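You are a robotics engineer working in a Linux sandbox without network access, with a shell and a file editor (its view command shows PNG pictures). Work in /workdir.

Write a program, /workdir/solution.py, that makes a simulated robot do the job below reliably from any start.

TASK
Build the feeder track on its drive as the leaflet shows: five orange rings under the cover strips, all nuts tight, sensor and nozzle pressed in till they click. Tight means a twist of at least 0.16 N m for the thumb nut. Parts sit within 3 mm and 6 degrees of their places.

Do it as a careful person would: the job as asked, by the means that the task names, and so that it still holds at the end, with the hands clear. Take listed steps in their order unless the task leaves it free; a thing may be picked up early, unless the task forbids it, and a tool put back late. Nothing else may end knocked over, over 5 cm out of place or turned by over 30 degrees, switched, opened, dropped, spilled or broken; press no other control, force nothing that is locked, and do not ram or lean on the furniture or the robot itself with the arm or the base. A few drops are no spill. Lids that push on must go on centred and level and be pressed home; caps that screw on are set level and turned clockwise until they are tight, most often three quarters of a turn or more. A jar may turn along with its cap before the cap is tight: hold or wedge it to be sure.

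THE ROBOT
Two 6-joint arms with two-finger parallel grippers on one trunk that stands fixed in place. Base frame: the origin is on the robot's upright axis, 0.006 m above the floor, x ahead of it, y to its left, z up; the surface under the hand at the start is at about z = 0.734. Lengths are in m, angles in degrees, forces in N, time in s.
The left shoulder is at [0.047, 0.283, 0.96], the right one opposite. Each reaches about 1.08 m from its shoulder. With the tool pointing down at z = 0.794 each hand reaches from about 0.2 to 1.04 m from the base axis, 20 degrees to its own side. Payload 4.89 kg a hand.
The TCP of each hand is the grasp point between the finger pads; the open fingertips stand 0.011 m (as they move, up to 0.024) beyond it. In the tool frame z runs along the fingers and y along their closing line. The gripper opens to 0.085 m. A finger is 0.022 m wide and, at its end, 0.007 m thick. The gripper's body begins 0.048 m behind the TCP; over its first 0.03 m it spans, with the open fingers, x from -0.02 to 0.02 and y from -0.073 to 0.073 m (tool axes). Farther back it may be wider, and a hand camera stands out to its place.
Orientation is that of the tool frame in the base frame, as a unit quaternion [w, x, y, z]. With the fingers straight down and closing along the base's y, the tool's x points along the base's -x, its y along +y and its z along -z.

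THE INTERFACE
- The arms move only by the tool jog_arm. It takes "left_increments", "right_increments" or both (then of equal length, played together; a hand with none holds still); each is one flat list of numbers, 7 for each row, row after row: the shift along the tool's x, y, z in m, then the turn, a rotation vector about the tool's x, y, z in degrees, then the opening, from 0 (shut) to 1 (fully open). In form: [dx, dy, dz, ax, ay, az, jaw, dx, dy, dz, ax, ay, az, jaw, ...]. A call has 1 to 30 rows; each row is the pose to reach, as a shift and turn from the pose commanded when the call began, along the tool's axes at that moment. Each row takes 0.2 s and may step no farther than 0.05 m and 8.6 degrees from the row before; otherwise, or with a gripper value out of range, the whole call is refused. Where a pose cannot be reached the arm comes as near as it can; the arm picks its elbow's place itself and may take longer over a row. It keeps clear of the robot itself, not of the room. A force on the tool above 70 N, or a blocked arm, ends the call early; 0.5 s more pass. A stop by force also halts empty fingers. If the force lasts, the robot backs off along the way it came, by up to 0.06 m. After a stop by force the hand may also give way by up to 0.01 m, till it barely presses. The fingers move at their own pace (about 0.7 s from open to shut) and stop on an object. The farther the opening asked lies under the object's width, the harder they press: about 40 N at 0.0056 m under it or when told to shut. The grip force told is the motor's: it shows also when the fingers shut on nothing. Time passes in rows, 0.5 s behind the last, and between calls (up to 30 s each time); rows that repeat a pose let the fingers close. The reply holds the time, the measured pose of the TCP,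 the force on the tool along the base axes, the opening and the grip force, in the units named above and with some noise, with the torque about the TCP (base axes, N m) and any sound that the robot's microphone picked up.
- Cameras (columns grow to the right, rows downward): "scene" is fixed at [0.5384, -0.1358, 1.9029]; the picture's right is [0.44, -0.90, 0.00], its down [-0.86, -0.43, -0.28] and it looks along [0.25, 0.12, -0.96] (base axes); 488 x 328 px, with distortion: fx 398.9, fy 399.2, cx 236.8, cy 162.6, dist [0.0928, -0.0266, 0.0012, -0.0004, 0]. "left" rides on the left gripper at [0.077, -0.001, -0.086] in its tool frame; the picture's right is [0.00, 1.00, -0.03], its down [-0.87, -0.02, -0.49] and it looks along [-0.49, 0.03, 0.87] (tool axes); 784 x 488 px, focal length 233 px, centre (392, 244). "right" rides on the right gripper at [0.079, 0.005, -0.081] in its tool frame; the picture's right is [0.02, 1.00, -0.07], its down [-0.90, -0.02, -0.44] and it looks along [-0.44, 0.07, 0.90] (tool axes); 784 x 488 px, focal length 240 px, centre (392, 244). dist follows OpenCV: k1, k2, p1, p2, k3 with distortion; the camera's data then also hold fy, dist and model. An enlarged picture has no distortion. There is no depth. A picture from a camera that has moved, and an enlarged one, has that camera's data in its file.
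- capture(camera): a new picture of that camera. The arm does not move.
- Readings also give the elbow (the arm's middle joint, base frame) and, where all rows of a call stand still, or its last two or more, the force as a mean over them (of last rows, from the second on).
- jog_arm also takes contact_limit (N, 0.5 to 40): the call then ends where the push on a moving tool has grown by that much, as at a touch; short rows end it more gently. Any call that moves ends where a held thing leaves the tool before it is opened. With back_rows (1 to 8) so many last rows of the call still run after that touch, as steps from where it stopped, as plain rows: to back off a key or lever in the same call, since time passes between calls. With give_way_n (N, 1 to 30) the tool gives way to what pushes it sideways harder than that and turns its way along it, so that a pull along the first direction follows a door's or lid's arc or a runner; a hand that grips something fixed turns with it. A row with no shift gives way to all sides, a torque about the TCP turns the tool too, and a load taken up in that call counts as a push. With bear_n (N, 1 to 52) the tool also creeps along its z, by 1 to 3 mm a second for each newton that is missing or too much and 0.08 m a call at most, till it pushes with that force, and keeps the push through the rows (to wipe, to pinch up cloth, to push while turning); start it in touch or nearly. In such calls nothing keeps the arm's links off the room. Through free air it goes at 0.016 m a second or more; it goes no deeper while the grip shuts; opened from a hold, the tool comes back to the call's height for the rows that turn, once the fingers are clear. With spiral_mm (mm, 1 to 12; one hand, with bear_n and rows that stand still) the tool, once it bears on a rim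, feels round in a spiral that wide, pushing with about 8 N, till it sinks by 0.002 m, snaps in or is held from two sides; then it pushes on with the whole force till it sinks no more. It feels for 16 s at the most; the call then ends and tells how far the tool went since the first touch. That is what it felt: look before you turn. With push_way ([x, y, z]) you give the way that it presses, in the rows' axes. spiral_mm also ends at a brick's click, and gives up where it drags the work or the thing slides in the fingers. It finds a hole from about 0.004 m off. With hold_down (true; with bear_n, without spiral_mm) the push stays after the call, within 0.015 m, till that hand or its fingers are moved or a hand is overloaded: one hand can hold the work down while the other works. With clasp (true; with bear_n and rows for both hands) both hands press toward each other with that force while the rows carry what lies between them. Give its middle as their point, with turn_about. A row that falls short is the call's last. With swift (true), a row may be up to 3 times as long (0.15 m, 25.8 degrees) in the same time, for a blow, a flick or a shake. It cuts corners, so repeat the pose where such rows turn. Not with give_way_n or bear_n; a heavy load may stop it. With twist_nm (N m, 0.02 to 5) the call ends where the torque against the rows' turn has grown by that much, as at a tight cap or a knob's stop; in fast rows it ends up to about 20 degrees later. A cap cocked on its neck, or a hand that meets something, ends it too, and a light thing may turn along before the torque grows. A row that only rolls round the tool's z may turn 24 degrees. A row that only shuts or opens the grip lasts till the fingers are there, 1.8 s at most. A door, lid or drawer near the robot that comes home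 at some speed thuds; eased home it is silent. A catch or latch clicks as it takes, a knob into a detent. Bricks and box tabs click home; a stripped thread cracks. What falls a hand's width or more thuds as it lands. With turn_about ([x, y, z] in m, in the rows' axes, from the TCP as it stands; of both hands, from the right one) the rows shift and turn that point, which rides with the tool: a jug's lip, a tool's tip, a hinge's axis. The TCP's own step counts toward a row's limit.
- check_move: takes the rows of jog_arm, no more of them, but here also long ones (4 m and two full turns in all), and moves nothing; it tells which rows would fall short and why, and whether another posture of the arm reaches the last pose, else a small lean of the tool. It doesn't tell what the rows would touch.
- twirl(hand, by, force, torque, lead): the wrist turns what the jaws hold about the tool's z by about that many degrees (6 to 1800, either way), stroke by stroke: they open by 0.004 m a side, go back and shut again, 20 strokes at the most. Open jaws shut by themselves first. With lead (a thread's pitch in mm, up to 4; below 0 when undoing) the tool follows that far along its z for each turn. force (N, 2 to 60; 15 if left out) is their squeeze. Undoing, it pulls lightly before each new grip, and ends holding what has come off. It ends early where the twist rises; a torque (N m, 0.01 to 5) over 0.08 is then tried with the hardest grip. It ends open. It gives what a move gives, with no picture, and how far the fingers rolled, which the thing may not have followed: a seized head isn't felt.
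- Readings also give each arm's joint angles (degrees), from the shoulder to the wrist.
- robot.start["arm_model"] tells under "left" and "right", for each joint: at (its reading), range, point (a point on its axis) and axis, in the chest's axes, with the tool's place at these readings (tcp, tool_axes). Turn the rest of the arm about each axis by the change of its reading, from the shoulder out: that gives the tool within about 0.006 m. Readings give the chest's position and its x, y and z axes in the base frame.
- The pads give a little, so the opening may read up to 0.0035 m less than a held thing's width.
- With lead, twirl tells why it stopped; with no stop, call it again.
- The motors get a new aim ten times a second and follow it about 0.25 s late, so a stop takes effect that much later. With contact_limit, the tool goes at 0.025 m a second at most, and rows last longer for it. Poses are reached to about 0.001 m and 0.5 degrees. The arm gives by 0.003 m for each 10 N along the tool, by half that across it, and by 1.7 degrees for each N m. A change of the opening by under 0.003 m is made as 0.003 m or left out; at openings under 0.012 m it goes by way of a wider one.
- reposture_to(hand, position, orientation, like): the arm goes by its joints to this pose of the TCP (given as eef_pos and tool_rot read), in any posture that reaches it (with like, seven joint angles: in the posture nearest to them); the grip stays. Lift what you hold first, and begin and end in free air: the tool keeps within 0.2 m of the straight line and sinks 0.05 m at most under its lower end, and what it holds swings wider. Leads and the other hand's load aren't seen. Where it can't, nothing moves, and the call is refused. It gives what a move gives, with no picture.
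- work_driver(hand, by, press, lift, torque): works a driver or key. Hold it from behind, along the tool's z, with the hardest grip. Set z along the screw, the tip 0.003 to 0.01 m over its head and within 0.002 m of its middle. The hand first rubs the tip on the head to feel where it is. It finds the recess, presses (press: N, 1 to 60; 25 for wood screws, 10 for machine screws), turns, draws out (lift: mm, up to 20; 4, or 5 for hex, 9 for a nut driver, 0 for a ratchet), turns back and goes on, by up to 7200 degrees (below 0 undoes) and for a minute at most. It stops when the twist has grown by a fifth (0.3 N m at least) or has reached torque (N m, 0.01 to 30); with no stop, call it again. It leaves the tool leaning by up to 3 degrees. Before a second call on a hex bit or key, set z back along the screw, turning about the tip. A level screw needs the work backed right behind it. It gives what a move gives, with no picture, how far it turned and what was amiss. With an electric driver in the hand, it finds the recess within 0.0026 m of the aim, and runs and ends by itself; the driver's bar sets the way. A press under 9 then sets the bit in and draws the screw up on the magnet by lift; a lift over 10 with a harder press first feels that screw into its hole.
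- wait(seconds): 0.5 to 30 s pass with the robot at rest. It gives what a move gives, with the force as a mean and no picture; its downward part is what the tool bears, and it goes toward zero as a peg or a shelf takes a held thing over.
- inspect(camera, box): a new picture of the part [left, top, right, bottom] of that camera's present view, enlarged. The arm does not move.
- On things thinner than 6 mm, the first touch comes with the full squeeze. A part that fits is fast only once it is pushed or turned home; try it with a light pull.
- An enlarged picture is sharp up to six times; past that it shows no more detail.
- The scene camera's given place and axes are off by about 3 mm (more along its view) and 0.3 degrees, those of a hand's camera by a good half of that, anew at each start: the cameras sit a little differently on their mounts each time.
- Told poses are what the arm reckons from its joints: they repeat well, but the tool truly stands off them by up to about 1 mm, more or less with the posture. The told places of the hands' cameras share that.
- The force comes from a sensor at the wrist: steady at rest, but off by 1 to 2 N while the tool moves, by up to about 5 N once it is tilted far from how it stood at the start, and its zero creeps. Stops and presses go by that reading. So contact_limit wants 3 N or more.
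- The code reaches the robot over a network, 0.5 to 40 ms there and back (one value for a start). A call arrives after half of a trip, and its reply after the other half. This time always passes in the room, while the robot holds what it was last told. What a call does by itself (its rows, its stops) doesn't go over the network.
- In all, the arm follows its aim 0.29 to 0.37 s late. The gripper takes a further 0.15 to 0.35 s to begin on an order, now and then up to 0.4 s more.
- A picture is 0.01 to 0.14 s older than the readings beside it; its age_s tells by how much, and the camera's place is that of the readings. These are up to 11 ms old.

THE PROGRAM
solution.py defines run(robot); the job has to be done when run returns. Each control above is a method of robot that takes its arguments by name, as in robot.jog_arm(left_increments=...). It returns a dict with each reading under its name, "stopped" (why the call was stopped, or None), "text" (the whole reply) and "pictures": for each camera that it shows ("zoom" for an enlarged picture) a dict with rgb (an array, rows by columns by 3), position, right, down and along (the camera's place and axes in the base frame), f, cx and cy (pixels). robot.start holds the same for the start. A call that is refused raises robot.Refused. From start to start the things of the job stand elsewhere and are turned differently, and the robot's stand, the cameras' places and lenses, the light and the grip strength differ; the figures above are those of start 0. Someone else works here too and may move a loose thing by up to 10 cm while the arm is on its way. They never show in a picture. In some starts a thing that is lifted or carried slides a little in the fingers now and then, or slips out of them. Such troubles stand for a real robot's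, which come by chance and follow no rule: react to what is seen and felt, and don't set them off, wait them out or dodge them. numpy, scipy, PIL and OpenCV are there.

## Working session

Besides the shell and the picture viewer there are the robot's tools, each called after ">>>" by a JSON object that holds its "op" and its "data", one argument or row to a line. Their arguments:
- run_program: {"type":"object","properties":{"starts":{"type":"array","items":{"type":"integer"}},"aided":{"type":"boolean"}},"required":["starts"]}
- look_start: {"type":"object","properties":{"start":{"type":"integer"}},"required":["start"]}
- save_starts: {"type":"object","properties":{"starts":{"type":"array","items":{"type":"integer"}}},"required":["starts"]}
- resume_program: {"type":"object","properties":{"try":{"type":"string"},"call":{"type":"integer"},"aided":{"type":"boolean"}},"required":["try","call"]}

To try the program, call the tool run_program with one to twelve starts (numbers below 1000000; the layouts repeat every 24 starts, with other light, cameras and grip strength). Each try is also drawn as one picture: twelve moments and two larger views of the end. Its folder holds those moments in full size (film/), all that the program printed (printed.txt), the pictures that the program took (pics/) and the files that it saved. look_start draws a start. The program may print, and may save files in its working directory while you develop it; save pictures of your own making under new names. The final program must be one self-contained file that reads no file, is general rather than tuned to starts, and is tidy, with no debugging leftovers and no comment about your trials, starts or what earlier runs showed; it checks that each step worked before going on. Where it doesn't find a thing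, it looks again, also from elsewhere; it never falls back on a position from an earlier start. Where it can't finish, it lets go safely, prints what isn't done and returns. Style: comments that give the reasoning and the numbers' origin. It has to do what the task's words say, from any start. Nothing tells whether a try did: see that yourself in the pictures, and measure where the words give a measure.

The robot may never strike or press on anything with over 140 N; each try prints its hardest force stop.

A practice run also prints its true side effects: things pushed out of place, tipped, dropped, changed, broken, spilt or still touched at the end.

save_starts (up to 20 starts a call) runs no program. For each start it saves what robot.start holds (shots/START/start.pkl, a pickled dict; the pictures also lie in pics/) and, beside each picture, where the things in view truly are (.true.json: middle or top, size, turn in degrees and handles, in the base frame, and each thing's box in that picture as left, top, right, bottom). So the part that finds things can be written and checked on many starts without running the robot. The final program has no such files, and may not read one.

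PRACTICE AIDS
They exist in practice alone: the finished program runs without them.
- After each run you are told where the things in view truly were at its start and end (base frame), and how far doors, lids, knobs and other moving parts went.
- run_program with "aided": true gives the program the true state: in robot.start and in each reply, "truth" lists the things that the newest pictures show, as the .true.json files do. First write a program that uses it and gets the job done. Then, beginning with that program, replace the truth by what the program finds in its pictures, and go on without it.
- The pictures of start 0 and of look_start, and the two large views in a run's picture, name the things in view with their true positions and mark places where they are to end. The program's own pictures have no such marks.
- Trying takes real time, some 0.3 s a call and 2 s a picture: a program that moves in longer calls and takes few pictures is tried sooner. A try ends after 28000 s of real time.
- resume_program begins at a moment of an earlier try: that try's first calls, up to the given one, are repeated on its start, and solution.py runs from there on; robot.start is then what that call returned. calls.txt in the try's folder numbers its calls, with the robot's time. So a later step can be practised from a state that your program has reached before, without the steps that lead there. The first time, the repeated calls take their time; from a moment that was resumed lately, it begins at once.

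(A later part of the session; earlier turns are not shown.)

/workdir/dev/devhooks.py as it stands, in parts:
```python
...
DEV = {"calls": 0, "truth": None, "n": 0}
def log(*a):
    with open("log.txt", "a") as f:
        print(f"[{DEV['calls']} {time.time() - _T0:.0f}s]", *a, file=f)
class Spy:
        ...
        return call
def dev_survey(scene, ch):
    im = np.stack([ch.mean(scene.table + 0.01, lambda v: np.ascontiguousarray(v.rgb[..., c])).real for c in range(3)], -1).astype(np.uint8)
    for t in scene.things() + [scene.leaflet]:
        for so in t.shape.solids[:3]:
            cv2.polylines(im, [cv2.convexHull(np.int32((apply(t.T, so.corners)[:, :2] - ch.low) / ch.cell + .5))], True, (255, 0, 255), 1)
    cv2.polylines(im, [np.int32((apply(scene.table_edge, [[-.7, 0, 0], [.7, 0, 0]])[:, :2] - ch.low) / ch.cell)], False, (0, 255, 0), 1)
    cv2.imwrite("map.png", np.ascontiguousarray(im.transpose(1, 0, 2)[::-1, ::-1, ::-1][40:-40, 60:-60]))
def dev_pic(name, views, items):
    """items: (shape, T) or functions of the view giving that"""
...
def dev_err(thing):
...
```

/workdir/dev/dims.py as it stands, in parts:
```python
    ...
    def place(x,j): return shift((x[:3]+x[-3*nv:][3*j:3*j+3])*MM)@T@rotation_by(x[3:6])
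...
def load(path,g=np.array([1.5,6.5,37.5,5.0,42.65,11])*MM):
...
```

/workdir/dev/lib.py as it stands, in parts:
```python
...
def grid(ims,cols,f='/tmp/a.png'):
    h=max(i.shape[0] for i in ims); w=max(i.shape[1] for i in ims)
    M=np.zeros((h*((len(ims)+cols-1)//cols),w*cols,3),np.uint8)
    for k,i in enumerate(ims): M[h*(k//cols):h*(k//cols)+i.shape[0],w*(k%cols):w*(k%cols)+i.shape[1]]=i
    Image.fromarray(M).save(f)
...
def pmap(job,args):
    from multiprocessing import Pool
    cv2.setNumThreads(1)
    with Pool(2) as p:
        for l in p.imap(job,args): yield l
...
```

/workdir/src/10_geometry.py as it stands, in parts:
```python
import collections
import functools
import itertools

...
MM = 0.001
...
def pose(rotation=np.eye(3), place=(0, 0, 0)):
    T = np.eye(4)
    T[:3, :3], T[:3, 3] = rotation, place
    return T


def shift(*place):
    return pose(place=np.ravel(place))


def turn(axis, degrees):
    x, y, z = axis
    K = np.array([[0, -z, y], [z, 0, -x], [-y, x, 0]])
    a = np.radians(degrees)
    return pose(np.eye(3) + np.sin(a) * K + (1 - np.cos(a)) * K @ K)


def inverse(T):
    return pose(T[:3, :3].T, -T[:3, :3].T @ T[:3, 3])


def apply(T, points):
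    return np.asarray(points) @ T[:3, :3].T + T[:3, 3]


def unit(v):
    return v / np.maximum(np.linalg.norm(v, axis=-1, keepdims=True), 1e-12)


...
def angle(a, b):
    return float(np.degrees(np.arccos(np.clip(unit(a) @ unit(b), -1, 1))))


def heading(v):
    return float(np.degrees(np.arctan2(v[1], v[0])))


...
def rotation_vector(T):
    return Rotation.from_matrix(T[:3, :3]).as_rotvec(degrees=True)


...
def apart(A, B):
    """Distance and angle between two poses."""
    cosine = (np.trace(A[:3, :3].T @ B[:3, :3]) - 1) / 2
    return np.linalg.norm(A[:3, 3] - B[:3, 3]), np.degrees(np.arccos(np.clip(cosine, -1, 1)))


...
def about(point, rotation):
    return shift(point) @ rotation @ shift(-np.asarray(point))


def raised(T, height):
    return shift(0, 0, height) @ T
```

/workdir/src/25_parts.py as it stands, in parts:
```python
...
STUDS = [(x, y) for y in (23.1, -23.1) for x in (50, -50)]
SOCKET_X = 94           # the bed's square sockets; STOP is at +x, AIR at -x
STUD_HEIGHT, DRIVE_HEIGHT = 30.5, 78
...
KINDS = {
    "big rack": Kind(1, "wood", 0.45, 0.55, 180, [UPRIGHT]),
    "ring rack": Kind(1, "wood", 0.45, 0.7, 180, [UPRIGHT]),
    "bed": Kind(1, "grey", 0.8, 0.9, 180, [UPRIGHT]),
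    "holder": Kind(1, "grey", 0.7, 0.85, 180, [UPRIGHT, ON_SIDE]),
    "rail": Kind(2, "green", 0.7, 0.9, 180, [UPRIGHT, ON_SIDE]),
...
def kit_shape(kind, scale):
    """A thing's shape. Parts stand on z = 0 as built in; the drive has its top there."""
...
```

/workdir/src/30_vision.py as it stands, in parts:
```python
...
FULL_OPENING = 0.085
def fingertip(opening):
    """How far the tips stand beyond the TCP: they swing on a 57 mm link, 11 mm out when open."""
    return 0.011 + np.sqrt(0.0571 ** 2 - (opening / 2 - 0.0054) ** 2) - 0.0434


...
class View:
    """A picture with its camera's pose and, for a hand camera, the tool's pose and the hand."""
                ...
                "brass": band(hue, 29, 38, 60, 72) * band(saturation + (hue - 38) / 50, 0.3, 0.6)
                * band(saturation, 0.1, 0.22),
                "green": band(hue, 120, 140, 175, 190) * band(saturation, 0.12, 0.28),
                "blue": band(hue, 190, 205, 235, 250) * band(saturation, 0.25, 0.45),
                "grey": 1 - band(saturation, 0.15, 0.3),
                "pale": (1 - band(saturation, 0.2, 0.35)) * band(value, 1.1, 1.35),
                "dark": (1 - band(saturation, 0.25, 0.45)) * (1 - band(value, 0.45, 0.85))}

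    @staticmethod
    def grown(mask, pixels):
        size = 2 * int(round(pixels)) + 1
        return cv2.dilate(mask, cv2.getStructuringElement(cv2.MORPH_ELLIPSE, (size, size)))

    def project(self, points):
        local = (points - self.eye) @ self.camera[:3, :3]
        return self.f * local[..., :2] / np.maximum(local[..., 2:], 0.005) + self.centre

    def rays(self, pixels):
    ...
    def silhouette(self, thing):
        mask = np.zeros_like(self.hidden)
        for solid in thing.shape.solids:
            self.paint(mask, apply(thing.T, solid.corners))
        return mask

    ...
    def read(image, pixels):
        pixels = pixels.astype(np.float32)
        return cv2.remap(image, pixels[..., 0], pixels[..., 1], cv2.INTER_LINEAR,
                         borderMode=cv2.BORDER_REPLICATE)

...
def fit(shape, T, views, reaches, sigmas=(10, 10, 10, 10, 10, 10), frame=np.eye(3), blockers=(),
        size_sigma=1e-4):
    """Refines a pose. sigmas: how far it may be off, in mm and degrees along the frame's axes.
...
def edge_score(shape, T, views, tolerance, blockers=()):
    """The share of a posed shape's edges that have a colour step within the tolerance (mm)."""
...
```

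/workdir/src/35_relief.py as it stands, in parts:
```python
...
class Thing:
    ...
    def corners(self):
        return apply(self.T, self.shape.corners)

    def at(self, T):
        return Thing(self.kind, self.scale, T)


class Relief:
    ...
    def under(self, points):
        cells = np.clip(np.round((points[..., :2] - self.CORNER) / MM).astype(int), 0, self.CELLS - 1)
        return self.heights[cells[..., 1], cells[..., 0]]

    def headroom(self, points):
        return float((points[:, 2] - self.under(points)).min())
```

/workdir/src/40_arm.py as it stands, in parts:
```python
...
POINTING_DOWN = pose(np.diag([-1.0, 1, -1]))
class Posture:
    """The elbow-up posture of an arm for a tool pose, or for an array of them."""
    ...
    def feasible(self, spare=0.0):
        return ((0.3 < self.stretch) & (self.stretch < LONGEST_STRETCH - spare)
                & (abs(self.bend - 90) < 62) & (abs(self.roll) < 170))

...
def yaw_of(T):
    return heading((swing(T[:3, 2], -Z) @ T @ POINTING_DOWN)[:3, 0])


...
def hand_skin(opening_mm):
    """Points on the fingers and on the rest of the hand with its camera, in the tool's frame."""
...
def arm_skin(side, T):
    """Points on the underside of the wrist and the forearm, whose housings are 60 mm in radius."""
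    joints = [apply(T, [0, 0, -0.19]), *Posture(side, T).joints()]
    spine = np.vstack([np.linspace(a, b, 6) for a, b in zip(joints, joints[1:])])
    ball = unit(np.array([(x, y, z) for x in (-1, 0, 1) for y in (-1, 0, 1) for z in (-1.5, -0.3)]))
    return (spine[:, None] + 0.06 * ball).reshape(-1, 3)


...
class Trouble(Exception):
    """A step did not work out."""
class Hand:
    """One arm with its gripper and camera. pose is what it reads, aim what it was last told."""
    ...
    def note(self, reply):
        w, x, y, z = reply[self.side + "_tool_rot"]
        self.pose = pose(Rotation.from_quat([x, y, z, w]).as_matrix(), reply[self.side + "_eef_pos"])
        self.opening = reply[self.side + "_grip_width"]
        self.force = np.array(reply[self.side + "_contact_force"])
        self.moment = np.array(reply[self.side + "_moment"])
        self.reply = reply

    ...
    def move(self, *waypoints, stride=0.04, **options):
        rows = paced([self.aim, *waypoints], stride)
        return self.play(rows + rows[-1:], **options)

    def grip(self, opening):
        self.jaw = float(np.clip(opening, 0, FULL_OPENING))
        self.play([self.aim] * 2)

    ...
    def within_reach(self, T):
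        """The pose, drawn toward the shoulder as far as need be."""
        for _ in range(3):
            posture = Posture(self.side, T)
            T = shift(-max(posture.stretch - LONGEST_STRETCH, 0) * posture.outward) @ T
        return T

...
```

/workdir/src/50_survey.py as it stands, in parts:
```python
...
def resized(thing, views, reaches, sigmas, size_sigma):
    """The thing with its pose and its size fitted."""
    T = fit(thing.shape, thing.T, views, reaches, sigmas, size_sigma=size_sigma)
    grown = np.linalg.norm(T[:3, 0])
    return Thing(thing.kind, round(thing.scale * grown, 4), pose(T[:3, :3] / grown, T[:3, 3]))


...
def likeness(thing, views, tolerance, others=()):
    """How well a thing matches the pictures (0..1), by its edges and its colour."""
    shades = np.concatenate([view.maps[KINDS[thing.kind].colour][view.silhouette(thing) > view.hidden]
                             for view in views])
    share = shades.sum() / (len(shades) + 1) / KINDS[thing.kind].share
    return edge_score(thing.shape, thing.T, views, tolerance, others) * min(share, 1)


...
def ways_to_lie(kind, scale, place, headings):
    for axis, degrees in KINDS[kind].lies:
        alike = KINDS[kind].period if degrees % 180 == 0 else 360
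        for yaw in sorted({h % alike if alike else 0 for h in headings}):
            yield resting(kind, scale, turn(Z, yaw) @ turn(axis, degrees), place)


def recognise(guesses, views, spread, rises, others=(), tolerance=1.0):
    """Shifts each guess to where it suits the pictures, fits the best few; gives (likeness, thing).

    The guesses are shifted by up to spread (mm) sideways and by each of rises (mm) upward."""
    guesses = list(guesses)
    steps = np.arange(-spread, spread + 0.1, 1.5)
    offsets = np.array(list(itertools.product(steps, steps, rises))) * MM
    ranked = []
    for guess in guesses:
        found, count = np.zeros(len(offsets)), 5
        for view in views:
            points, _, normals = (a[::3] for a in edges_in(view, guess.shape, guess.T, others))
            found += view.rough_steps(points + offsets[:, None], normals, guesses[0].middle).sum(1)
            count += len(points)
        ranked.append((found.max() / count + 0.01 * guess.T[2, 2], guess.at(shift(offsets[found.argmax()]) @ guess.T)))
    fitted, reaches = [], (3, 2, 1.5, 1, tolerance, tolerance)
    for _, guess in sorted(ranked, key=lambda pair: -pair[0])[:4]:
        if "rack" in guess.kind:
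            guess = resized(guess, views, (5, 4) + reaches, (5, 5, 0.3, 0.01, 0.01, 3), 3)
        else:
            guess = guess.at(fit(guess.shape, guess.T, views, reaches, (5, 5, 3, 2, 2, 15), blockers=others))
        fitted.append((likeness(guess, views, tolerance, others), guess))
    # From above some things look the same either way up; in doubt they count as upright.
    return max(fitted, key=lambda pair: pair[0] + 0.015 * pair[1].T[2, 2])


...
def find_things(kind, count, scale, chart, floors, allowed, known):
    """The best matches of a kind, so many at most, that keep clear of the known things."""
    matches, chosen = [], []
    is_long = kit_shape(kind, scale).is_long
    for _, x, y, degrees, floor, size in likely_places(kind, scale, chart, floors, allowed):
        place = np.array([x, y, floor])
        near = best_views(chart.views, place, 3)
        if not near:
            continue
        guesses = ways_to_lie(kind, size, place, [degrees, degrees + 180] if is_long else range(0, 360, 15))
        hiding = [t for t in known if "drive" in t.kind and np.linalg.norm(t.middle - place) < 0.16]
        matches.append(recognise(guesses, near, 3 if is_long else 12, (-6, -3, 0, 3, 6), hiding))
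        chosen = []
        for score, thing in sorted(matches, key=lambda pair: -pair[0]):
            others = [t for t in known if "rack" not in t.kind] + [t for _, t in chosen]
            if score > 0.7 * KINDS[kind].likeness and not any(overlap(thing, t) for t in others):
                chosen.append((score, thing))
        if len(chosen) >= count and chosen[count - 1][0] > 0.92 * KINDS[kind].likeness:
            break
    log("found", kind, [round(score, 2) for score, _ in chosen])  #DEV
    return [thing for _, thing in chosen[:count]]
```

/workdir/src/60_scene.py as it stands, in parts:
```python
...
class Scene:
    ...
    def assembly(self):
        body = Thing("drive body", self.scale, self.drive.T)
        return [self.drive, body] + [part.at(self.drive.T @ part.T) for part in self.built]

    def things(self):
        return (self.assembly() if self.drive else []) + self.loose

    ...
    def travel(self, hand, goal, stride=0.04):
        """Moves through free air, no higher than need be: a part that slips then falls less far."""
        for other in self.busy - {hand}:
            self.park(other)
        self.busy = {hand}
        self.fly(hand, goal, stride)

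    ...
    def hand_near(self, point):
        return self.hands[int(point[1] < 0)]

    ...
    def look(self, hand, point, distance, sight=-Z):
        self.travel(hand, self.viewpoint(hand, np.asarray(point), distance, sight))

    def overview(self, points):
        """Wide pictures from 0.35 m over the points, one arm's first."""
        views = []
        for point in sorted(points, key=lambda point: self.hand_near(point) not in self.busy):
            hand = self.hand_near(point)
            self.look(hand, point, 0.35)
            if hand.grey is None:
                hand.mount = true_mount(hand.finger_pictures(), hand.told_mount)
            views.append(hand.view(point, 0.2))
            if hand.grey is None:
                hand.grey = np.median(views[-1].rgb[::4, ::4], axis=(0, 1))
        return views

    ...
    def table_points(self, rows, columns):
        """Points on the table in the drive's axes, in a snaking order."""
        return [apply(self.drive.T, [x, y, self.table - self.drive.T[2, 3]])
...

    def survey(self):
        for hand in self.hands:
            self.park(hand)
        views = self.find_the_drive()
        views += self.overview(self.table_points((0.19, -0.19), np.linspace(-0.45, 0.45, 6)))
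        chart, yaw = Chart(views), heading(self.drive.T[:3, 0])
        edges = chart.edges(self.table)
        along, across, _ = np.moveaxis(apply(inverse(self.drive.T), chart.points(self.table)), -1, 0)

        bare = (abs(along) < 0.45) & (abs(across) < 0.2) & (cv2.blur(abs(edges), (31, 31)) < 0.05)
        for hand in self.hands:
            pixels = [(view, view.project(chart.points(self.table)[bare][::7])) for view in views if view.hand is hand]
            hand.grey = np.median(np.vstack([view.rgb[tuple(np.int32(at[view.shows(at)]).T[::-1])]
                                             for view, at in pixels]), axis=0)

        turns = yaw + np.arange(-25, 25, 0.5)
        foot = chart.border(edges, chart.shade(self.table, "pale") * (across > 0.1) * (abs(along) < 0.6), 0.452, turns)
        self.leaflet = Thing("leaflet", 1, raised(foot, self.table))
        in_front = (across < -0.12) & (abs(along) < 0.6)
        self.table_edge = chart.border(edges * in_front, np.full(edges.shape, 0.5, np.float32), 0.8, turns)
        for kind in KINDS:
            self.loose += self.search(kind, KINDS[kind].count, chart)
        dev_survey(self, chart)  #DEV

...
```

View /tmp/a.png

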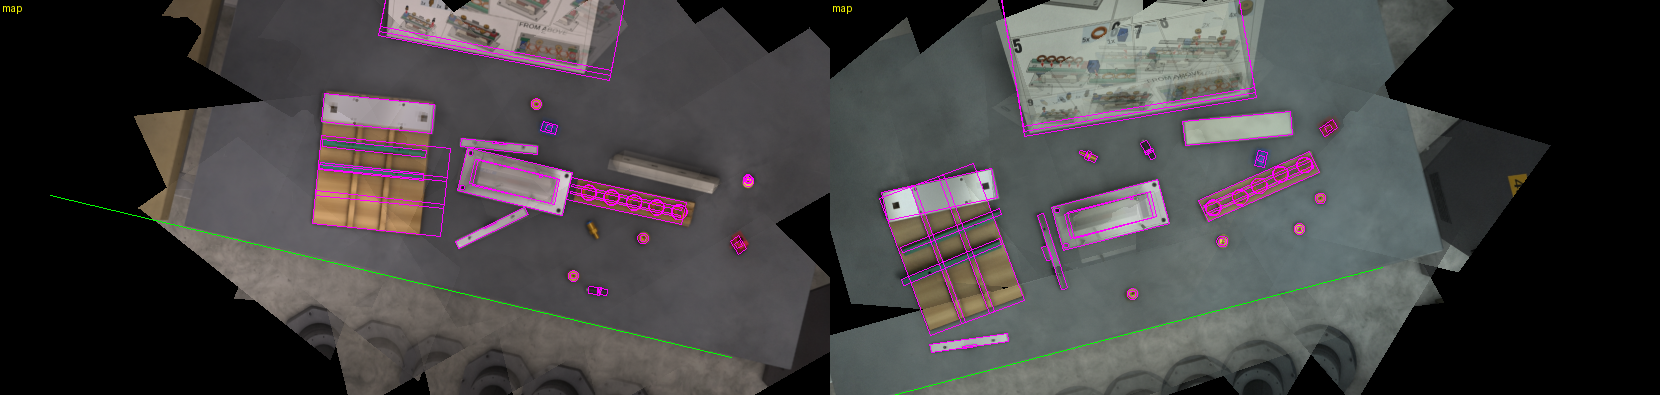

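```bash
cd /workdir && cat > src/70_grips.py <<'E'


# ----------------------------------------------------------------------------------------------
# Choosing a grip that works both where a part lies and where it has to go
# ----------------------------------------------------------------------------------------------

# A pinch, in the part's frame and in mm: the closing line, the way the fingers point, the width,
# the spots that may come between the pads, how far the tips may pass them (best first), and the
# steepest slant of the fingers with which the part can still be built in.
Pinch = collections.namedtuple("Pinch", "across toward width spots depths slant")
BLOCK_PINCHES = [Pinch(X, -Z, 19.8, [(0, 0, 22)], (9, 6, 3), 55), Pinch(Y, -Z, 31.7, [(0, 0, 24)], (5, 3), 55)]
PINCHES = {
    "bed": [Pinch(Y, -Z, 59, [(x, 0, 4) for x in (0, -9, 9, -18, 18)], (9, 6, 3), 35)],
    "rail": [Pinch(Y, -Z, 12.8, [(x, 0, 5.5) for x in (0, -12, 12, -24, 24)], (4.2, 3, 1.5), 25)]
    + [Pinch(Z, side * Y, 9, [(x, 0, 0) for x in (0, -24, 24)], (5, 2), -1) for side in (-1, 1)],
    "strip": [Pinch(Y, -Z, 2.8, [(0, 7, 11)], (6.5, 4), 30),
              Pinch(Z, -Y, 3, [(-28, 6, 1.5), (28, 6, 1.5)], (4, 2.5), -1),
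              Pinch(Z, Y, 3, [(0, -3, 1.5)], (5, 3), -1)],
    "stop": BLOCK_PINCHES,
    "air": BLOCK_PINCHES,
    "ring": [Pinch(X, -Z, 31.9, [(0, 0, 3.5)], (1.5, 0.5), 12)],
    "nut": [Pinch(X, -Z, 21.6, [(0, 0, 12)], (6, 4, 2), 9)],
    "nozzle": [Pinch(X, -Z, 13.8, [(0, 0, z) for z in (30, 33)], (7, 5, 3), 55)],
    "sensor": [Pinch(X, -Z, 13.8, [(0, 0, z) for z in (29, 32, 35)], (7, 5, 3), 55)],
}
SLANTS = [0, 3, 6, 9, 12, 16, *range(20, 181, 5)]
FINGER_GAP = 3.5 * MM       # between each open pad and the part

Hold = collections.namedtuple("Hold", "cost width tool builds")      # tool: its pose in the part's frame
Plan = collections.namedtuple("Plan", "hand width take give")        # take, give: the tool's two poses


def open_for(width):
    return max(width + 2 * FINGER_GAP, 0.0125)     # narrower openings go by way of a wider one


@functools.lru_cache(None)
def holds(kind, scale):
    found, k = [], scale * MM
    # Long parts beyond the upright hand's reach can only be taken with the hand leant across them.
    leans = (0, -4, 4, -8, 8, -12, 12, -16, 16) if kit_shape(kind, scale).is_long else (0,)
    for number, pinch in enumerate(PINCHES[kind]):
        slants = sorted({side * slant for slant in SLANTS for side in (-1, 1) if slant <= 40 or len(leans) == 1})
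        for side, slant, lean in itertools.product((-1, 1), slants, leans):
            y = side * pinch.across
            R = turn(y, slant) @ pose(np.c_[np.cross(y, pinch.toward), y, pinch.toward]) @ turn(X, lean)
            asides = (0, -4, 4, -7, 7) if slant % 90 and len(leans) == 1 else (0,)
            for spot, depth, aside in itertools.product(pinch.spots, pinch.depths, asides):
                cost = (2 * number + 0.2 * np.linalg.norm(np.subtract(spot, pinch.spots[0]))
                        + 3 * pinch.depths.index(depth) + 0.6 * abs(aside) + 3 * abs(lean))
                tool = shift(k * np.array(spot)) @ R @ shift(aside * MM, 0, k * depth - fingertip(k * pinch.width))
                found.append(Hold(cost, k * pinch.width, tool, abs(slant) <= pinch.slant))
    return found


def twins(kind, T):
    """The poses in which a part looks just as it does in this one."""
    return [T @ turn(Z, degrees) for degrees in range(0, 360, KINDS[kind].period or 15)]


class Room:
    """Tells whether the hand fits in somewhere."""

    def __init__(self, scene, without=None):
        self.fine, self.coarse = scene.relief(1 * MM, without), scene.relief(7 * MM, without)

    def fits(self, hand, T, width):
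        skins = [hand_skin(round(opening / MM)) for opening in (width, open_for(width))]
        return (all(self.fine.headroom(apply(T, fingers)) > 0.6 * MM for fingers, _ in skins)
                and self.coarse.headroom(apply(T, skins[1][1])) > 5 * MM
                and self.coarse.headroom(arm_skin(hand.side, T)) > 10 * MM)

    def costs(self, hand, tools, widths):
        """For tool poses (holds by poses): how awkward each is, infinite where it plainly fails."""
        posture = Posture(hand.side, tools)
        tilt = np.degrees(np.arccos(np.clip(-tools[..., 2, 2], -1, 1)))
        costs = (0.2 * tilt + (tilt / 12) ** 2 + np.maximum(abs(posture.roll) - 120, 0) / 25
                 + 100 * np.maximum(posture.stretch - 0.78, 0))
        costs[~posture.feasible() | (tilt > 62)] = np.inf
        rows, columns = np.nonzero(np.isfinite(costs))
        tips = np.array([(x, y, 1) for x in (-0.011, 0.011) for y in (-1, 1)]) * np.c_[
            np.ones(len(rows)), widths[rows] / 2 + FINGER_GAP + 0.007, fingertip(widths[rows])][:, None]
        tips = tips @ np.swapaxes(tools[rows, columns, :3, :3], 1, 2) + tools[rows, columns, None, :3, 3]
        for relief, penalty in ((self.coarse, 2), (self.fine, np.inf)):
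            hits = (tips[..., 2] < relief.under(tips)).any(1)
            costs[rows[hits], columns[hits]] += penalty
        return costs


def bites(part, hold):
    """Whether the hand would meet the part anywhere but with its pads."""
    points = apply(hold.tool, np.vstack(hand_skin(round(hold.width / MM) + (6 if part.shape.is_long else 1))))
    return any(solid.depth(points).min() < 0 for solid in part.shape.solids)


def plan_grip(part, goals, hands, room, to_build, closing=None):
    """The handiest way to bring a part into one of the goal poses with one grip, or None.

    closing: the line along which the fingers have to stand at the goal, if that matters."""
    choices = [hold for hold in holds(part.kind, part.scale) if hold.builds or not to_build]
    in_part = np.array([hold.tool for hold in choices])[:, None]
    widths = np.array([hold.width for hold in choices])
    start = part.T
    if not KINDS[part.kind].period and abs(start[2, 2]) < 0.95:     # round and lying: make its x level
        start = start @ turn(Z, heading(start[2, :2]) + 90)
    tools = [np.array(twins(part.kind, start)) @ in_part, np.array(goals) @ in_part]
    plans = []
    for hand in hands:
        ends = [room.costs(hand, poses, widths) for poses in tools]
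        if closing is not None:
            ends[1][abs(tools[1][..., :3, 1] @ closing) < 0.99] = np.inf
        own = np.array([hold.cost for hold in choices])
        totals = own + ends[0].min(1) + 1.3 * ends[1].min(1)
        while np.isfinite(totals.min()):
            n = totals.argmin()
            picks = [costs[n].argmin() for costs in ends]
            blocked = [end for end in (0, 1) if not room.fits(hand, tools[end][n, picks[end]], widths[n])]
            for end in blocked:
                ends[end][n, picks[end]] = np.inf
            if not blocked and not bites(part, choices[n]):
                plans.append((totals[n], Plan(hand, widths[n], tools[0][n, picks[0]], tools[1][n, picks[1]])))
                break
            totals[n] = own[n] + ends[0][n].min() + 1.3 * ends[1][n].min() if blocked else np.inf
    return min(plans, key=lambda pair: pair[0])[1] if plans else None
E
python3 - <<'E'
p='/workdir/src/25_parts.py'; s=open(p).read()
s+='''

# A step of the leaflet: the part, its place and turn on the drive, the height at which its foot
# meets what guides it, and the thing to aim by.
Step = collections.namedtuple("Step", "name kind place yaw entry guide")
STEPS = [
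    Step("bed", "bed", (0, 0, 0), 0, STUD_HEIGHT, "drive"),
    Step("far rail", "rail", (0, 23.1, 8), 0, STUD_HEIGHT, "drive"),
    Step("near rail", "rail", (0, -23.1, 8), 0, STUD_HEIGHT, "drive"),
    Step("stop block", "stop", (SOCKET_X, 0, 0), 0, 9, "bed"),
    # The rings' places are 33 apart; half a millimetre more gives each some room to drop in.
    *(Step(f"ring {n + 1}", "ring", (33.5 * (2 - n), 0, 8), 0, 17, "bed") for n in range(5)),
    Step("air block", "air", (-SOCKET_X, 0, 0), 0, 9, "bed"),
    Step("far cover strip", "strip", (0, 21.1, 17), 0, STUD_HEIGHT, "drive"),
    Step("near cover strip", "strip", (0, -21.1, 17), 180, STUD_HEIGHT, "drive"),
    *(Step(f"thumb nut {n + 1}", "nut", (x, y, 20), 0, STUD_HEIGHT, "drive") for n, (x, y) in enumerate(STUDS)),
    Step("nozzle", "nozzle", (-SOCKET_X, 0, 16), 0, 30, "air"),
    Step("sensor", "sensor", (SOCKET_X, 0, 16), 0, 30, "stop"),
]
'''
open(p,'w').write(s)
E
cat > dev/plans.py <<'E'
exec(open('/workdir/dev/lib.py').read())
class FH:
    def __init__(s,side): s.side=side
def job(s):
    table,front,L=pickle.load(open(f'data/things_{s}.pkl','rb')); th=[Thing(*a) for a in L]
    sc=Scene.__new__(Scene); sc.table=table; sc.drive=th[0]; sc.leaflet=th[-1] if s!=27 else None; sc.loose=th[2:-1]; sc.built=[]; H=[FH('left'),FH('right')]
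    txt=f'{s}:'; t0=time.time()
    for st in STEPS:
        c=[t for t in sc.loose if t.kind==st.kind]; G=shift(np.array(st.place)*sc.scale*MM)@turn(Z,st.yaw)
        if c:
            part=c[0]
            if part.kind=='ring' and part.T[2,2]<0: part.T=part.T@about(part.shape.middle,turn(X,180))
            p=plan_grip(part,twins(st.kind,sc.drive.T@G),H,Room(sc,part),True) if st.kind!='ring' else plan_grip(part,twins(st.kind,raised(sc.drive.T@G,0.0095)),H,Room(sc,part),True,sc.drive.T[:3,1])
            txt+=f' {st.kind[:3]}:'+(f'{p.hand.side[0]}{angle(p.take[:3,2],-Z):.0f}/{angle(p.give[:3,2],-Z):.0f}' if p else 'NONE')
            sc.loose.remove(part)
        sc.built.append(Thing(st.kind,sc.scale,G))
    return txt+f' {time.time()-t0:.0f}s'
for l in pmap(job,range(24,36)): print(l,flush=True)
E
python3 dev/plans.py
```

```text
24: bed:l1/0 rai:l0/0 rai:l2/0 sto:r4/3 rin:r1/0 rin:r1/0 rin:r1/0 rin:r2/3 rin:r5/6 air:r25/25 str:l0/0 str:l0/0 nut:r0/0 nut:l1/0 nut:l1/0 nut:l0/0 noz:NONE sen:r54/40 2s
25: bed:l0/0 rai:l0/0 rai:l3/0 sto:r0/0 rin:r0/0 rin:r0/0 rin:r1/0 rin:r2/0 rin:r2/0 air:r0/0 str:r7/0 str:l1/0 nut:r1/0 nut:r2/3 nut:r0/0 nut:l1/0 noz:NONE sen:NONE 2s
26: bed:l0/0 rai:l5/3 rai:l1/0 sto:r0/0 rin:r1/0 rin:r0/0 rin:r0/0 rin:r0/0 rin:r1/0 air:r13/12 str:r0/0 str:NONE nut:r1/0 nut:r5/6 nut:NONE nut:r1/0 noz:NONE sen:NONE 1s
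27: bed:NONE rai:NONE rai:r17/16 sto:r1/0 rin:r1/0 rin:r1/0 rin:r2/0 rin:r4/0 rin:r1/0 str:r0/0 str:NONE nut:r1/0 nut:r1/0 nut:r0/0 nut:NONE sen:r55/40 1s
28: bed:l9/8 rai:l1/0 rai:l0/0 sto:r0/0 rin:r1/0 rin:r2/0 rin:r1/0 rin:r1/0 rin:r1/0 air:r7/6 str:l8/3 str:l4/0 nut:r0/0 nut:r1/0 nut:r1/0 nut:l0/0 noz:r53/40 sen:r54/40 2s
29: bed:l0/0 rai:l1/0 rai:l1/0 sto:r0/0 rin:r1/0 rin:r1/0 rin:r1/0 rin:r2/3 rin:r11/12 air:r12/12 str:l7/0 str:l0/0 nut:r3/3 nut:r10/9 nut:l0/0 nut:r7/6 noz:NONE sen:NONE 1s
30: bed:l1/0 rai:l5/0 rai:l0/0 sto:l3/3 rin:NONE rin:NONE rin:NONE rin:NONE rin:NONE air:NONE str:l3/3 str:l4/0 nut:l5/6 nut:NONE nut:l7/6 nut:NONE noz:NONE sen:NONE 1s
31: bed:l0/0 rai:l9/9 rai:l0/0 sto:r0/0 rin:r1/0 rin:r2/0 rin:r0/0 rin:r1/0 rin:r1/3 air:l0/0 str:r9/9 str:l1/6 nut:r1/0 nut:r2/3 nut:r1/0 nut:r10/9 noz:r42/50 sen:NONE 1s
32: bed:l0/0 rai:l1/0 rai:l2/0 sto:r20/20 rin:l2/3 rin:l8/9 rin:l7/6 rin:l1/0 rin:NONE air:l9/9 str:NONE str:NONE nut:l1/0 nut:l9/9 nut:l1/0 nut:l1/0 noz:NONE sen:NONE 2s
33: bed:l1/0 rai:l8/9 rai:l0/0 sto:r0/0 rin:r1/0 rin:r2/0 rin:r2/0 rin:r2/3 rin:r4/6 air:l1/0 str:l16/16 str:NONE nut:NONE nut:l5/6 nut:r10/9 nut:NONE noz:NONE sen:NONE 2s
34: bed:l1/0 rai:l1/0 rai:l1/0 sto:l0/0 rin:NONE rin:NONE rin:NONE rin:NONE rin:NONE air:NONE str:l2/0 str:l3/0 nut:l7/6 nut:l1/0 nut:l1/0 nut:l9/9 noz:r58/35 sen:r52/40 2s
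35: bed:l21/20 rai:l9/9 rai:l1/0 sto:r0/0 rin:r5/6 rin:r1/0 rin:r2/0 rin:r3/3 rin:r3/3 air:r3/3 str:r6/6 str:l1/0 nut:r1/0 nut:r5/6 nut:NONE nut:r1/0 noz:NONE sen:NONE 1s
```

```bash
cd /workdir && python3 - <<'E'
p='/workdir/src/50_survey.py'; s=open(p).read()
old=s[s.index('def recognise('):s.index('    ranked = []')]
new='''def grid(x, y, z):
    """Offsets of up to so many mm along each axis, 1.5 mm apart (3 mm in height)."""
    steps = [step * np.arange(-(span // step), span // step + 1) for span, step in zip((x, y, z), (1.5, 1.5, 3))]
    return np.array(list(itertools.product(*steps))) * MM


def recognise(guesses, views, offsets, others=(), tolerance=1.0):
    """Shifts each guess to where it suits the pictures, fits the best few; gives (likeness, thing)."""
    guesses = list(guesses)
'''
s=s.replace(old,new).replace("near, 3 if is_long else 12, (-6, -3, 0, 3, 6), hiding)","near, grid(3, 3, 6) if is_long else grid(12, 12, 6), hiding)")
open(p,'w').write(s)
p='/workdir/src/60_scene.py'; s=open(p).read()
s=s.replace("self.table_points((0.19, -0.19), np.linspace(-0.45, 0.45, 6))","self.table_points((0.21, 0, -0.21), np.linspace(-0.44, 0.44, 5))").replace("hand.view(point, 0.2)","hand.view(point, 0.21)")
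open(p,'w').write(s)
p='/workdir/dev/devhooks.py'; s=open(p).read()
s=s.replace('''def dev_survey(scene, ch):
''','''def dev_survey(scene, ch):
    pickle.dump([(dict(rgb=v.rgb, f=v.f, cx=v.centre[0] + .5, cy=v.centre[1] + .5), v.camera, v.tool, v.hand.side, v.hand.grey) for v in ch.views], open("views.pkl", "wb"))
''')
s=s.replace('''def log(*a):
''','''def _f(x):
    if isinstance(x, (float, np.floating)): return round(float(x), 4)
    if isinstance(x, (list, tuple)): return [_f(y) for y in x]
    return x
def mmd(T): return f"{np.round(T[:3, 3] * 1000, 2)}{np.round(rotation_vector(T), 2)}"
def log(*a):
    a = [_f(x) for x in a]
''')
s+='''
def dev_save(job, n):
    """state before step n, for resume_program"""
    st = dict(n=n, table=job.table, edge=job.table_edge, drive=(job.drive.kind, job.drive.scale, job.drive.T), leaflet=job.leaflet.T,
              loose=[(t.kind, t.scale, t.T) for t in job.loose], built=[(t.kind, t.scale, t.T) for t in job.built],
              hands=[(h.told_mount, h.mount, h.grey, {k: h.lens[k] for k in ("f", "cx", "cy")}, h in job.busy) for h in job.hands])
    pickle.dump(st, open(f"state_{n:02d}.pkl", "wb"))
    log("=== step", n, STEPS[n].name if n < len(STEPS) else "end", "resume at call", DEV["calls"])
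def dev_restore(robot, blob):
    import base64
    st = pickle.loads(base64.b64decode(blob)); job = Builder.__new__(Builder); job.robot = robot; job.hands = []; job.busy = set()
    for side, (told, mount, grey, lens, busy) in zip(("left", "right"), st["hands"]):
        h = Hand.__new__(Hand); h.robot, h.side = robot, side; h.note(robot.start); h.aim, h.jaw = h.pose, min(h.opening, FULL_OPENING)
        h.told_mount, h.mount, h.grey, h.load, h.lens = told, mount, grey, None, dict(lens, rgb=np.zeros((488, 784, 3))); job.hands.append(h)
        if busy: job.busy.add(h)
    job.table, job.table_edge, job.drive, job.leaflet = st["table"], st["edge"], Thing(*st["drive"]), Thing("leaflet", 1, st["leaflet"])
    job.loose, job.built = [Thing(*a) for a in st["loose"]], [Thing(*a) for a in st["built"]]
    return job, st["n"]
'''
open(p,'w').write(s)
p='/workdir/src/40_arm.py'; s=open(p).read()
s=s.replace('''    def grip(self, opening):''','''    def home_in(self, T, tolerance=0.15 * MM):
        """The joints stick a little, so the aim is set off by what the reading lacks."""
        for _ in range(6):
            distance, degrees = apart(self.pose, T)
            log("  home", mmd(inverse(T) @ self.pose))  #DEV
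            if distance < tolerance and degrees < 0.2:
                return
            self.move(T @ inverse(self.pose) @ self.aim, stride=0.01)

    def lower(self, depth, limit=4):
        """Goes straight down until it meets something; tells whether it went all the way."""
        return self.move(raised(self.aim, -depth), stride=0.003, contact_limit=limit)

    def grip(self, opening):''')
open(p,'w').write(s)
E
cat > src/80_builder.py <<'E'


# ----------------------------------------------------------------------------------------------
# Building
# ----------------------------------------------------------------------------------------------

CLOSE_REACHES = (2, 1.5, 1, 0.7, 0.5, 0.4)


class Builder(Scene):
    def neighbours(self, thing):
        """The other things that are near enough to hide some of this one."""
        return [other for other in self.things() if other is not thing and "rack" not in other.kind
                and np.linalg.norm(other.middle - thing.middle) < (other.shape.size[0] + thing.shape.size[0]) / 2 + 0.06]

    def measure_drive(self):
        hand, views = self.hand_near(self.drive.middle), []
        for x, y in ((-0.5, 0.7), (-0.5, -0.2), (0.5, -0.2), (0.5, 0.7)):
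            self.look(hand, self.drive.T[:3, 3], 0.2, self.drive.T[:3, :3] @ [x, y, -1])
            views.append(hand.view(self.drive.corners, 0.005))
        self.drive = resized(self.drive, views, (3,) + CLOSE_REACHES, (3, 3, 4, 0.01, 0.01, 1), 2)
        self.table = self.drive.corners[:, 2].min()
        self.loose = [thing if "rack" in thing.kind else Thing(thing.kind, self.scale, thing.T) for thing in self.loose]
        dev_pic("drive", views[:2], [(self.drive.shape, self.drive.T)])  #DEV
        log("drive", self.scale, mmd(self.drive.T), self.table)  #DEV

    def examine(self, part, hand):
        outward = Posture(hand.side, shift(part.middle) @ POINTING_DOWN).outward
        aside = unit(np.cross(Z, part.T[:3, 0] if part.shape.is_long else outward))
        views = []
        for side in (-1, 1):
            self.look(hand, part.middle, 0.2 if part.shape.is_long else 0.16, 0.5 * side * aside + 0.25 * outward - Z)
            views.append(hand.view(part.corners, 0.012))
        foot = [*apply(part.T, part.shape.centroid)[:2], part.corners[:, 2].min()]
        headings = heading(part.T[:3, 0]) + np.arange(0, 360, 180 if part.shape.is_long else 15)
        guesses = [part, *ways_to_lie(part.kind, self.scale, foot, np.round(headings))]
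        score, found = recognise(guesses, views, grid(5, 5, 9), self.neighbours(part), 0.5)
        log("examine", part.kind, score, mmd(inverse(part.T) @ found.T), dev_err(found))  #DEV
        dev_pic("exam", views, [(found.shape, found.T)])  #DEV
        part.T = found.T
        return views

    def take(self, part, plan, views):
        hand, in_part = plan.hand, inverse(part.T) @ plan.take
        self.travel(hand, hand.within_reach(raised(plan.take, 0.03)))
        views = [view for view in views if view.hand is hand] + [hand.view(part.corners, 0.012)]
        others = self.neighbours(part)
        before = part.T  #DEV
        part.T = fit(part.shape, part.T, views, CLOSE_REACHES, (2, 2, 1, 1, 1, 3), blockers=others)
        log("hover", likeness(part, views[-1:], 0.5, others), mmd(inverse(before) @ part.T), dev_err(part), "tilt", angle(part.T[:3, 2], Z))  #DEV
        take = part.T @ in_part
        hand.grip(open_for(plan.width))
        hand.move(raised(take, 0.02))
        hand.lower(0.02)
        hand.home_in(take, 0.3 * MM)
        hand.grip(0)
        hand.load = part.at(inverse(take) @ part.T)
        log("gripped", hand.opening, plan.width, hand.force, mmd(inverse(take) @ hand.pose))  #DEV
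        self.loose.remove(part)
        hand.move(hand.within_reach(raised(hand.aim, 0.02)), stride=0.01)

    def measure_load(self, hand, views):
        load = hand.load
        in_tool = [view.from_tool() for view in views]
        T = fit(load.shape, load.T, in_tool, CLOSE_REACHES, (0.7, 0.3, 0.5, 1, 2, 1))
        hand.load = load.at(T)
        log("load", likeness(hand.load, in_tool, 0.5), np.round((hand.load.middle - load.middle) * 1000, 2), rotation_vector(T @ inverse(load.T)), dev_err(load.at(hand.pose @ T)))  #DEV

    def build(self, step):
        local = shift(np.array(step.place) * self.scale * MM) @ turn(Z, step.yaw)
        lift = (step.entry - step.place[2]) * self.scale * MM
        goals = twins(step.kind, raised(self.drive.T @ local, lift - 1 * MM if step.kind == "ring" else 0))
        closing = self.drive.T[:3, 1] if step.kind == "ring" else None
        part = min((t for t in self.loose if t.kind == step.kind), key=lambda t: np.linalg.norm(t.middle - goals[0][:3, 3]))
        plan = plan_grip(part, goals, self.hands, Room(self, part), True, closing)
        views = self.examine(part, plan.hand if plan else self.hand_near(part.middle))
        plan = plan_grip(part, goals, self.hands, Room(self, part), True, closing)
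        if not plan:
            raise Trouble("no plan")
        hand = plan.hand
        log("plan", hand.side, angle(plan.take[:3, 2], -Z), angle(plan.give[:3, 2], -Z), yaw_of(plan.give))  #DEV
        local = inverse(self.drive.T) @ plan.give @ inverse(plan.take) @ part.T
        self.take(part, plan, views)
        if step.kind == "ring":
            lift = 1 * MM
        hover = raised(plan.give, lift + 3 * MM)
        guide = next(t for t in self.assembly() if t.kind == step.guide)
        others = [t for t in self.assembly() if t.kind != step.guide and t.kind != "drive body"]
        wide = 0.07 if step.kind == "bed" else 0.035
        views = []
        aside = unit(np.cross(Z, np.cross(hover[:3, 1], Z)))
        mark = apply(self.drive.T @ local, part.shape.corners * ([0.6, 1, 1] if part.shape.is_long else 1))
        for side in (-1, 1):
            self.travel(hand, hand.within_reach(shift(side * wide * aside) @ raised(hover, 0.016)))
            views.append(hand.view(np.vstack([mark, mark + lift * Z]), 0.008))
            views[-1].hidden |= View.grown(views[-1].silhouette(hand.load.at(hand.pose @ hand.load.T)), 8)
        T = fit(guide.shape, guide.T, views, CLOSE_REACHES, (1, 1, 0.6, 0.01, 0.01, 0.3), blockers=others)
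        log("guide", edge_score(guide.shape, T, views, 0.5, others), mmd(inverse(guide.T) @ T))  #DEV
        dev_pic("guide", views, [(guide.shape, T)])  #DEV
        goal = T @ inverse(guide.T) @ self.drive.T @ local
        self.travel(hand, hover)
        view = hand.view(hand.load.at(hand.pose @ hand.load.T).corners, 0.008)
        self.measure_load(hand, [view])
        dev_pic("load", [view], [(part.shape, view.tool @ hand.load.T), (guide.shape, T)])  #DEV
        give = goal @ inverse(hand.load.T)
        hand.home_in(raised(give, lift + 1.5 * MM))
        done = hand.lower(lift + (1.5 if step.kind == "ring" else 3) * MM)
        log("lowered", done, np.round(self.drive.T[:3, :3].T @ (hand.pose - give)[:3, 3] * 1000, 2), hand.force, hand.moment)  #DEV
        view = hand.view(hand.load.at(hand.pose @ hand.load.T).corners, 0.008)  #DEV
        dev_pic("down", [view], [])  #DEV
        if step.kind in ("nut", "nozzle", "sensor") or hand.pose[2, 3] - give[2, 3] > 0.002:
            raise Trouble("blocked")
        hand.grip(open_for(plan.width))
        hand.load = None
        self.built.append(Thing(step.kind, self.scale, shift(np.array(step.place) * self.scale * MM) @ turn(Z, step.yaw)))
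        hand.move(hand.within_reach(raised(hand.aim, 0.04)))
        hand.grip(FULL_OPENING)
E
python3 - <<'E'
p='/workdir/src/30_vision.py'; s=open(p).read()
s=s.replace('''    @staticmethod
    def grown(''','''    def from_tool(self):
        """The same view with the tool's frame for a base frame."""
        view = copy.copy(self)
        view.camera = inverse(self.tool) @ self.camera
        return view

    @staticmethod
    def grown(''')
open(p,'w').write(s)
p='/workdir/src/10_geometry.py'; s=open(p).read()
s=s.replace('import functools\n','import copy\nimport functools\n')
open(p,'w').write(s)
E
cat > dev/t_run.py <<'E'

def run(robot):
    job = Builder(Spy(robot)); job.survey(); job.measure_drive()
    for n, step in enumerate(STEPS):
        dev_save(job, n)
        job.build(step)
E
./build.sh dev/t_run.py
```

```text
1572 solution.py
```

>>> {"op": "run_program", "data": {
  "starts": [1],
  "aided": true
}}

```text
start 1: the program crashed; ended at 276 s after 126 calls; force stops 0; side effects: tk guide is still touched; picture: runs/010_start1/film.png
truly, at the start (base frame, m): track bed middle [0.888, 0.224, 0.753], turned -106.0 degrees; guide rail middle [0.815, 0.231, 0.754], turned -103.0 degrees; cover strip middle [0.68, 0.066, 0.743], turned -163.0 degrees; guide rail middle [0.744, 0.223, 0.754], turned -77.0 degrees; cover strip middle [0.6, 0.273, 0.745], turned -120.0 degrees; stop block middle [0.709, -0.266, 0.749], turned 140.0 degrees; air block middle [0.821, -0.383, 0.749], turned 35.0 degrees; trial ring middle [0.785, -0.245, 0.752], turned 88.0 degrees; trial ring middle [0.784, -0.293, 0.752], turned 71.0 degrees; trial ring middle [0.777, -0.344, 0.752], turned -92.0 degrees; trial ring middle [0.771, -0.39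, 0.752], turned 78.0 degrees; trial ring middle [0.766, -0.436, 0.752], turned -78.0 degrees; queue sensor middle [0.946, -0.061, 0.742], turned -48.0 degrees; blast nozzle middle [0.67, -0.211, 0.742], turned 96.0 degrees; thumb nut middle [0.916, -0.153, 0.742], turned -147.0 degrees; thumb nut middle [0.966, -0.335, 0.742], turned 32.0 degrees
truly, at the end (base frame, m): track bed middle [0.807, -0.037, 0.814], turned 87.0 degrees; guide rail middle [0.829, -0.038, 0.84], turned 87.0 degrees; cover strip middle [0.68, 0.066, 0.743], turned -163.0 degrees; guide rail middle [0.744, 0.223, 0.754], turned -77.0 degrees; cover strip middle [0.6, 0.273, 0.745], turned -120.0 degrees; stop block middle [0.709, -0.266, 0.749], turned 140.0 degrees; air block middle [0.821, -0.383, 0.749], turned 35.0 degrees; trial ring middle [0.785, -0.245, 0.752], turned 88.0 degrees; trial ring middle [0.784, -0.293, 0.752], turned 71.0 degrees; trial ring middle [0.777, -0.344, 0.752], turned -92.0 degrees; trial ring middle [0.771, -0.39, 0.752], turned 78.0 degrees; trial ring middle [0.766, -0.436, 0.752], turned -78.0 degrees; queue sensor middle [0.946, -0.061, 0.742], turned -48.0 degrees; blast nozzle middle [0.67, -0.211, 0.742], turned 96.0 degrees; thumb nut middle [0.916, -0.153, 0.742], turned -147.0 degrees; thumb nut middle [0.966, -0.335, 0.742], turned 32.0 degrees
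Traceback (most recent call last):
  File "solution.py", line 1572, in run
    job.build(step)
    ~~~~~~~~~^^^^^^
  File "solution.py", line 1489, in build
    raise Trouble("blocked")
<run_path>.Trouble: blocked
```

```bash
cd /workdir && grep -v found runs/010_start1/log.txt | cut -c1-170 | head -90; ls runs/010_start1
```

```text
[17 22s] drive 0.87 0.9682 [ 0.8071 -0.037   0.8102]
[60 111s] drive 0.9675 [806.76 -37.03 810.11][ -0.    -0.   -93.16] 0.7346
[60 111s] === step 0 bed resume at call 60
[65 117s] examine bed 0.9545 [1.81 0.85 0.45][ 0.59  0.2  -0.06] err [0.3 0.7 1.1] tilt 0
[65 117s] plan left 0.1228 0.0019 86.8412
[67 120s] hover 0.8215 [-0.08 -0.03  0.15][-0.15  0.1  -0.01] err [0.3 0.6 1.2] tilt 0 tilt 0.1846
[70 122s]   home [-0.47  0.07 -0.56][-0.03  0.11 -0.2 ]
[71 122s]   home [ 0.41 -0.5   0.44][-0.03  0.11  0.37]
[72 123s]   home [-0.07  1.1  -0.66][-0.03  0.11 -0.2 ]
[73 123s]   home [ 0.1  -0.51  0.54][-0.03  0.11 -0.2 ]
[74 124s]   home [ 0.15 -0.32  0.24][ 0.06 -0.4   0.21]
[75 124s]   home [-0.44  0.16 -0.16][0.29 0.06 0.21]
[77 127s] gripped 0.0571 0.0571 [0.7 0.5 1.2] [-0.03  0.15  0.04][-0.21 -0.03 -0.2 ]
[82 135s] guide 0.6582 [ 0.14  0.17 -0.54][-0.    0.   -0.04]
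[84 137s] load 0.8805 [-0.38  0.05  0.52] [0.2904 0.176  0.1844] err [-0.   0.2  1.1] tilt 0
[84 137s]   home [-0.42  0.07 -1.64][ 0.29  0.01 -0.01]
[85 138s]   home [-0.43 -0.14  0.06][ 0.29  0.01 -0.01]
[86 139s]   home [0.7  0.41 0.06][-0.2   0.19 -0.01]
[87 140s]   home [-0.34 -0.34 -0.44][-0.2   0.19 -0.01]
[88 141s]   home [-0.15 -0.55  0.56][ 0.2  -0.07 -0.01]
[89 141s]   home [0.01 0.54 0.26][ 0.2  -0.07 -0.01]
[91 145s] lowered False [-0.04  0.26  0.95] [-0.3  1.1 -1.7] [-0.25 -0.03 -0.01]
[95 147s] === step 1 far rail resume at call 95
[99 151s] examine rail 0.9026 [ 0.51  0.79 -0.39][-1.05 -0.3  -0.03] err [-0.   0.3 -0.5] tilt 0
[99 151s] plan left 0.4049 0.0019 86.8412
[101 154s] hover 0.723 [-0.01 -0.06  0.02][-0.24 -0.01 -0.01] err [-0.   0.3 -0.5] tilt 0 tilt 0.6408
[104 156s]   home [-0.25  0.51 -0.55][0.22 0.07 0.11]
[105 156s]   home [ 0.13 -0.92  0.43][-0.15  0.36  0.11]
[106 157s]   home [-0.23  0.61 -0.45][ 0.   -0.39 -0.38]
[107 157s]   home [0.8  0.16 0.24][0.22 0.07 0.11]
[108 158s]   home [-0.73 -0.21  0.44][-0.15  0.36  0.11]
[109 158s]   home [ 0.51 -0.18 -0.76][ 0.   -0.4   0.11]
[111 160s] gripped 0.0124 0.0124 [-0.2  0.8  1.2] [-0.51  0.26  0.15][-0.1   0.11 -0.21]
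[116 167s] guide 0.5569 [-0.34  0.12 -0.12][-0.    0.   -0.11]
[118 169s] load 0.7818 [0.24 0.08 0.06] [ 0.0317 -0.7014  0.0509] err [0.1 0.3 0. ] tilt 1
[118 169s]   home [ 1.16  0.07 -1.68][ 0.11 -0.95 -0.14]
[119 170s]   home [0.05 0.43 0.2 ][ 0.13  0.02 -0.14]
[120 171s]   home [-0.31 -0.65  0.3 ][-0.35  0.2   0.27]
[121 171s]   home [ 0.25  0.22 -0.4 ][-0.03  0.03 -0.14]
[122 172s]   home [ 0.25  0.22 -0.4 ][-0.03  0.03 -0.14]
[123 173s]   home [-0.   -0.47  0.9 ][-0.03  0.03  0.35]
[125 175s] lowered False [-0.47  0.04 17.27] [ 2.5 -0.7  0.3] [-0.1  -0.01 -0.1 ]
calls.txt
d0060_drive.jpg
d0065_exam.jpg
d0082_guide.jpg
d0084_load.jpg
d0092_down.jpg
d0099_exam.jpg
d0116_guide.jpg
d0118_load.jpg
d0126_down.jpg
film
film.png
log.txt
map.png
pics
printed.txt
replies.txt
solution.py
state_00.pkl
state_01.pkl
views.pkl
```

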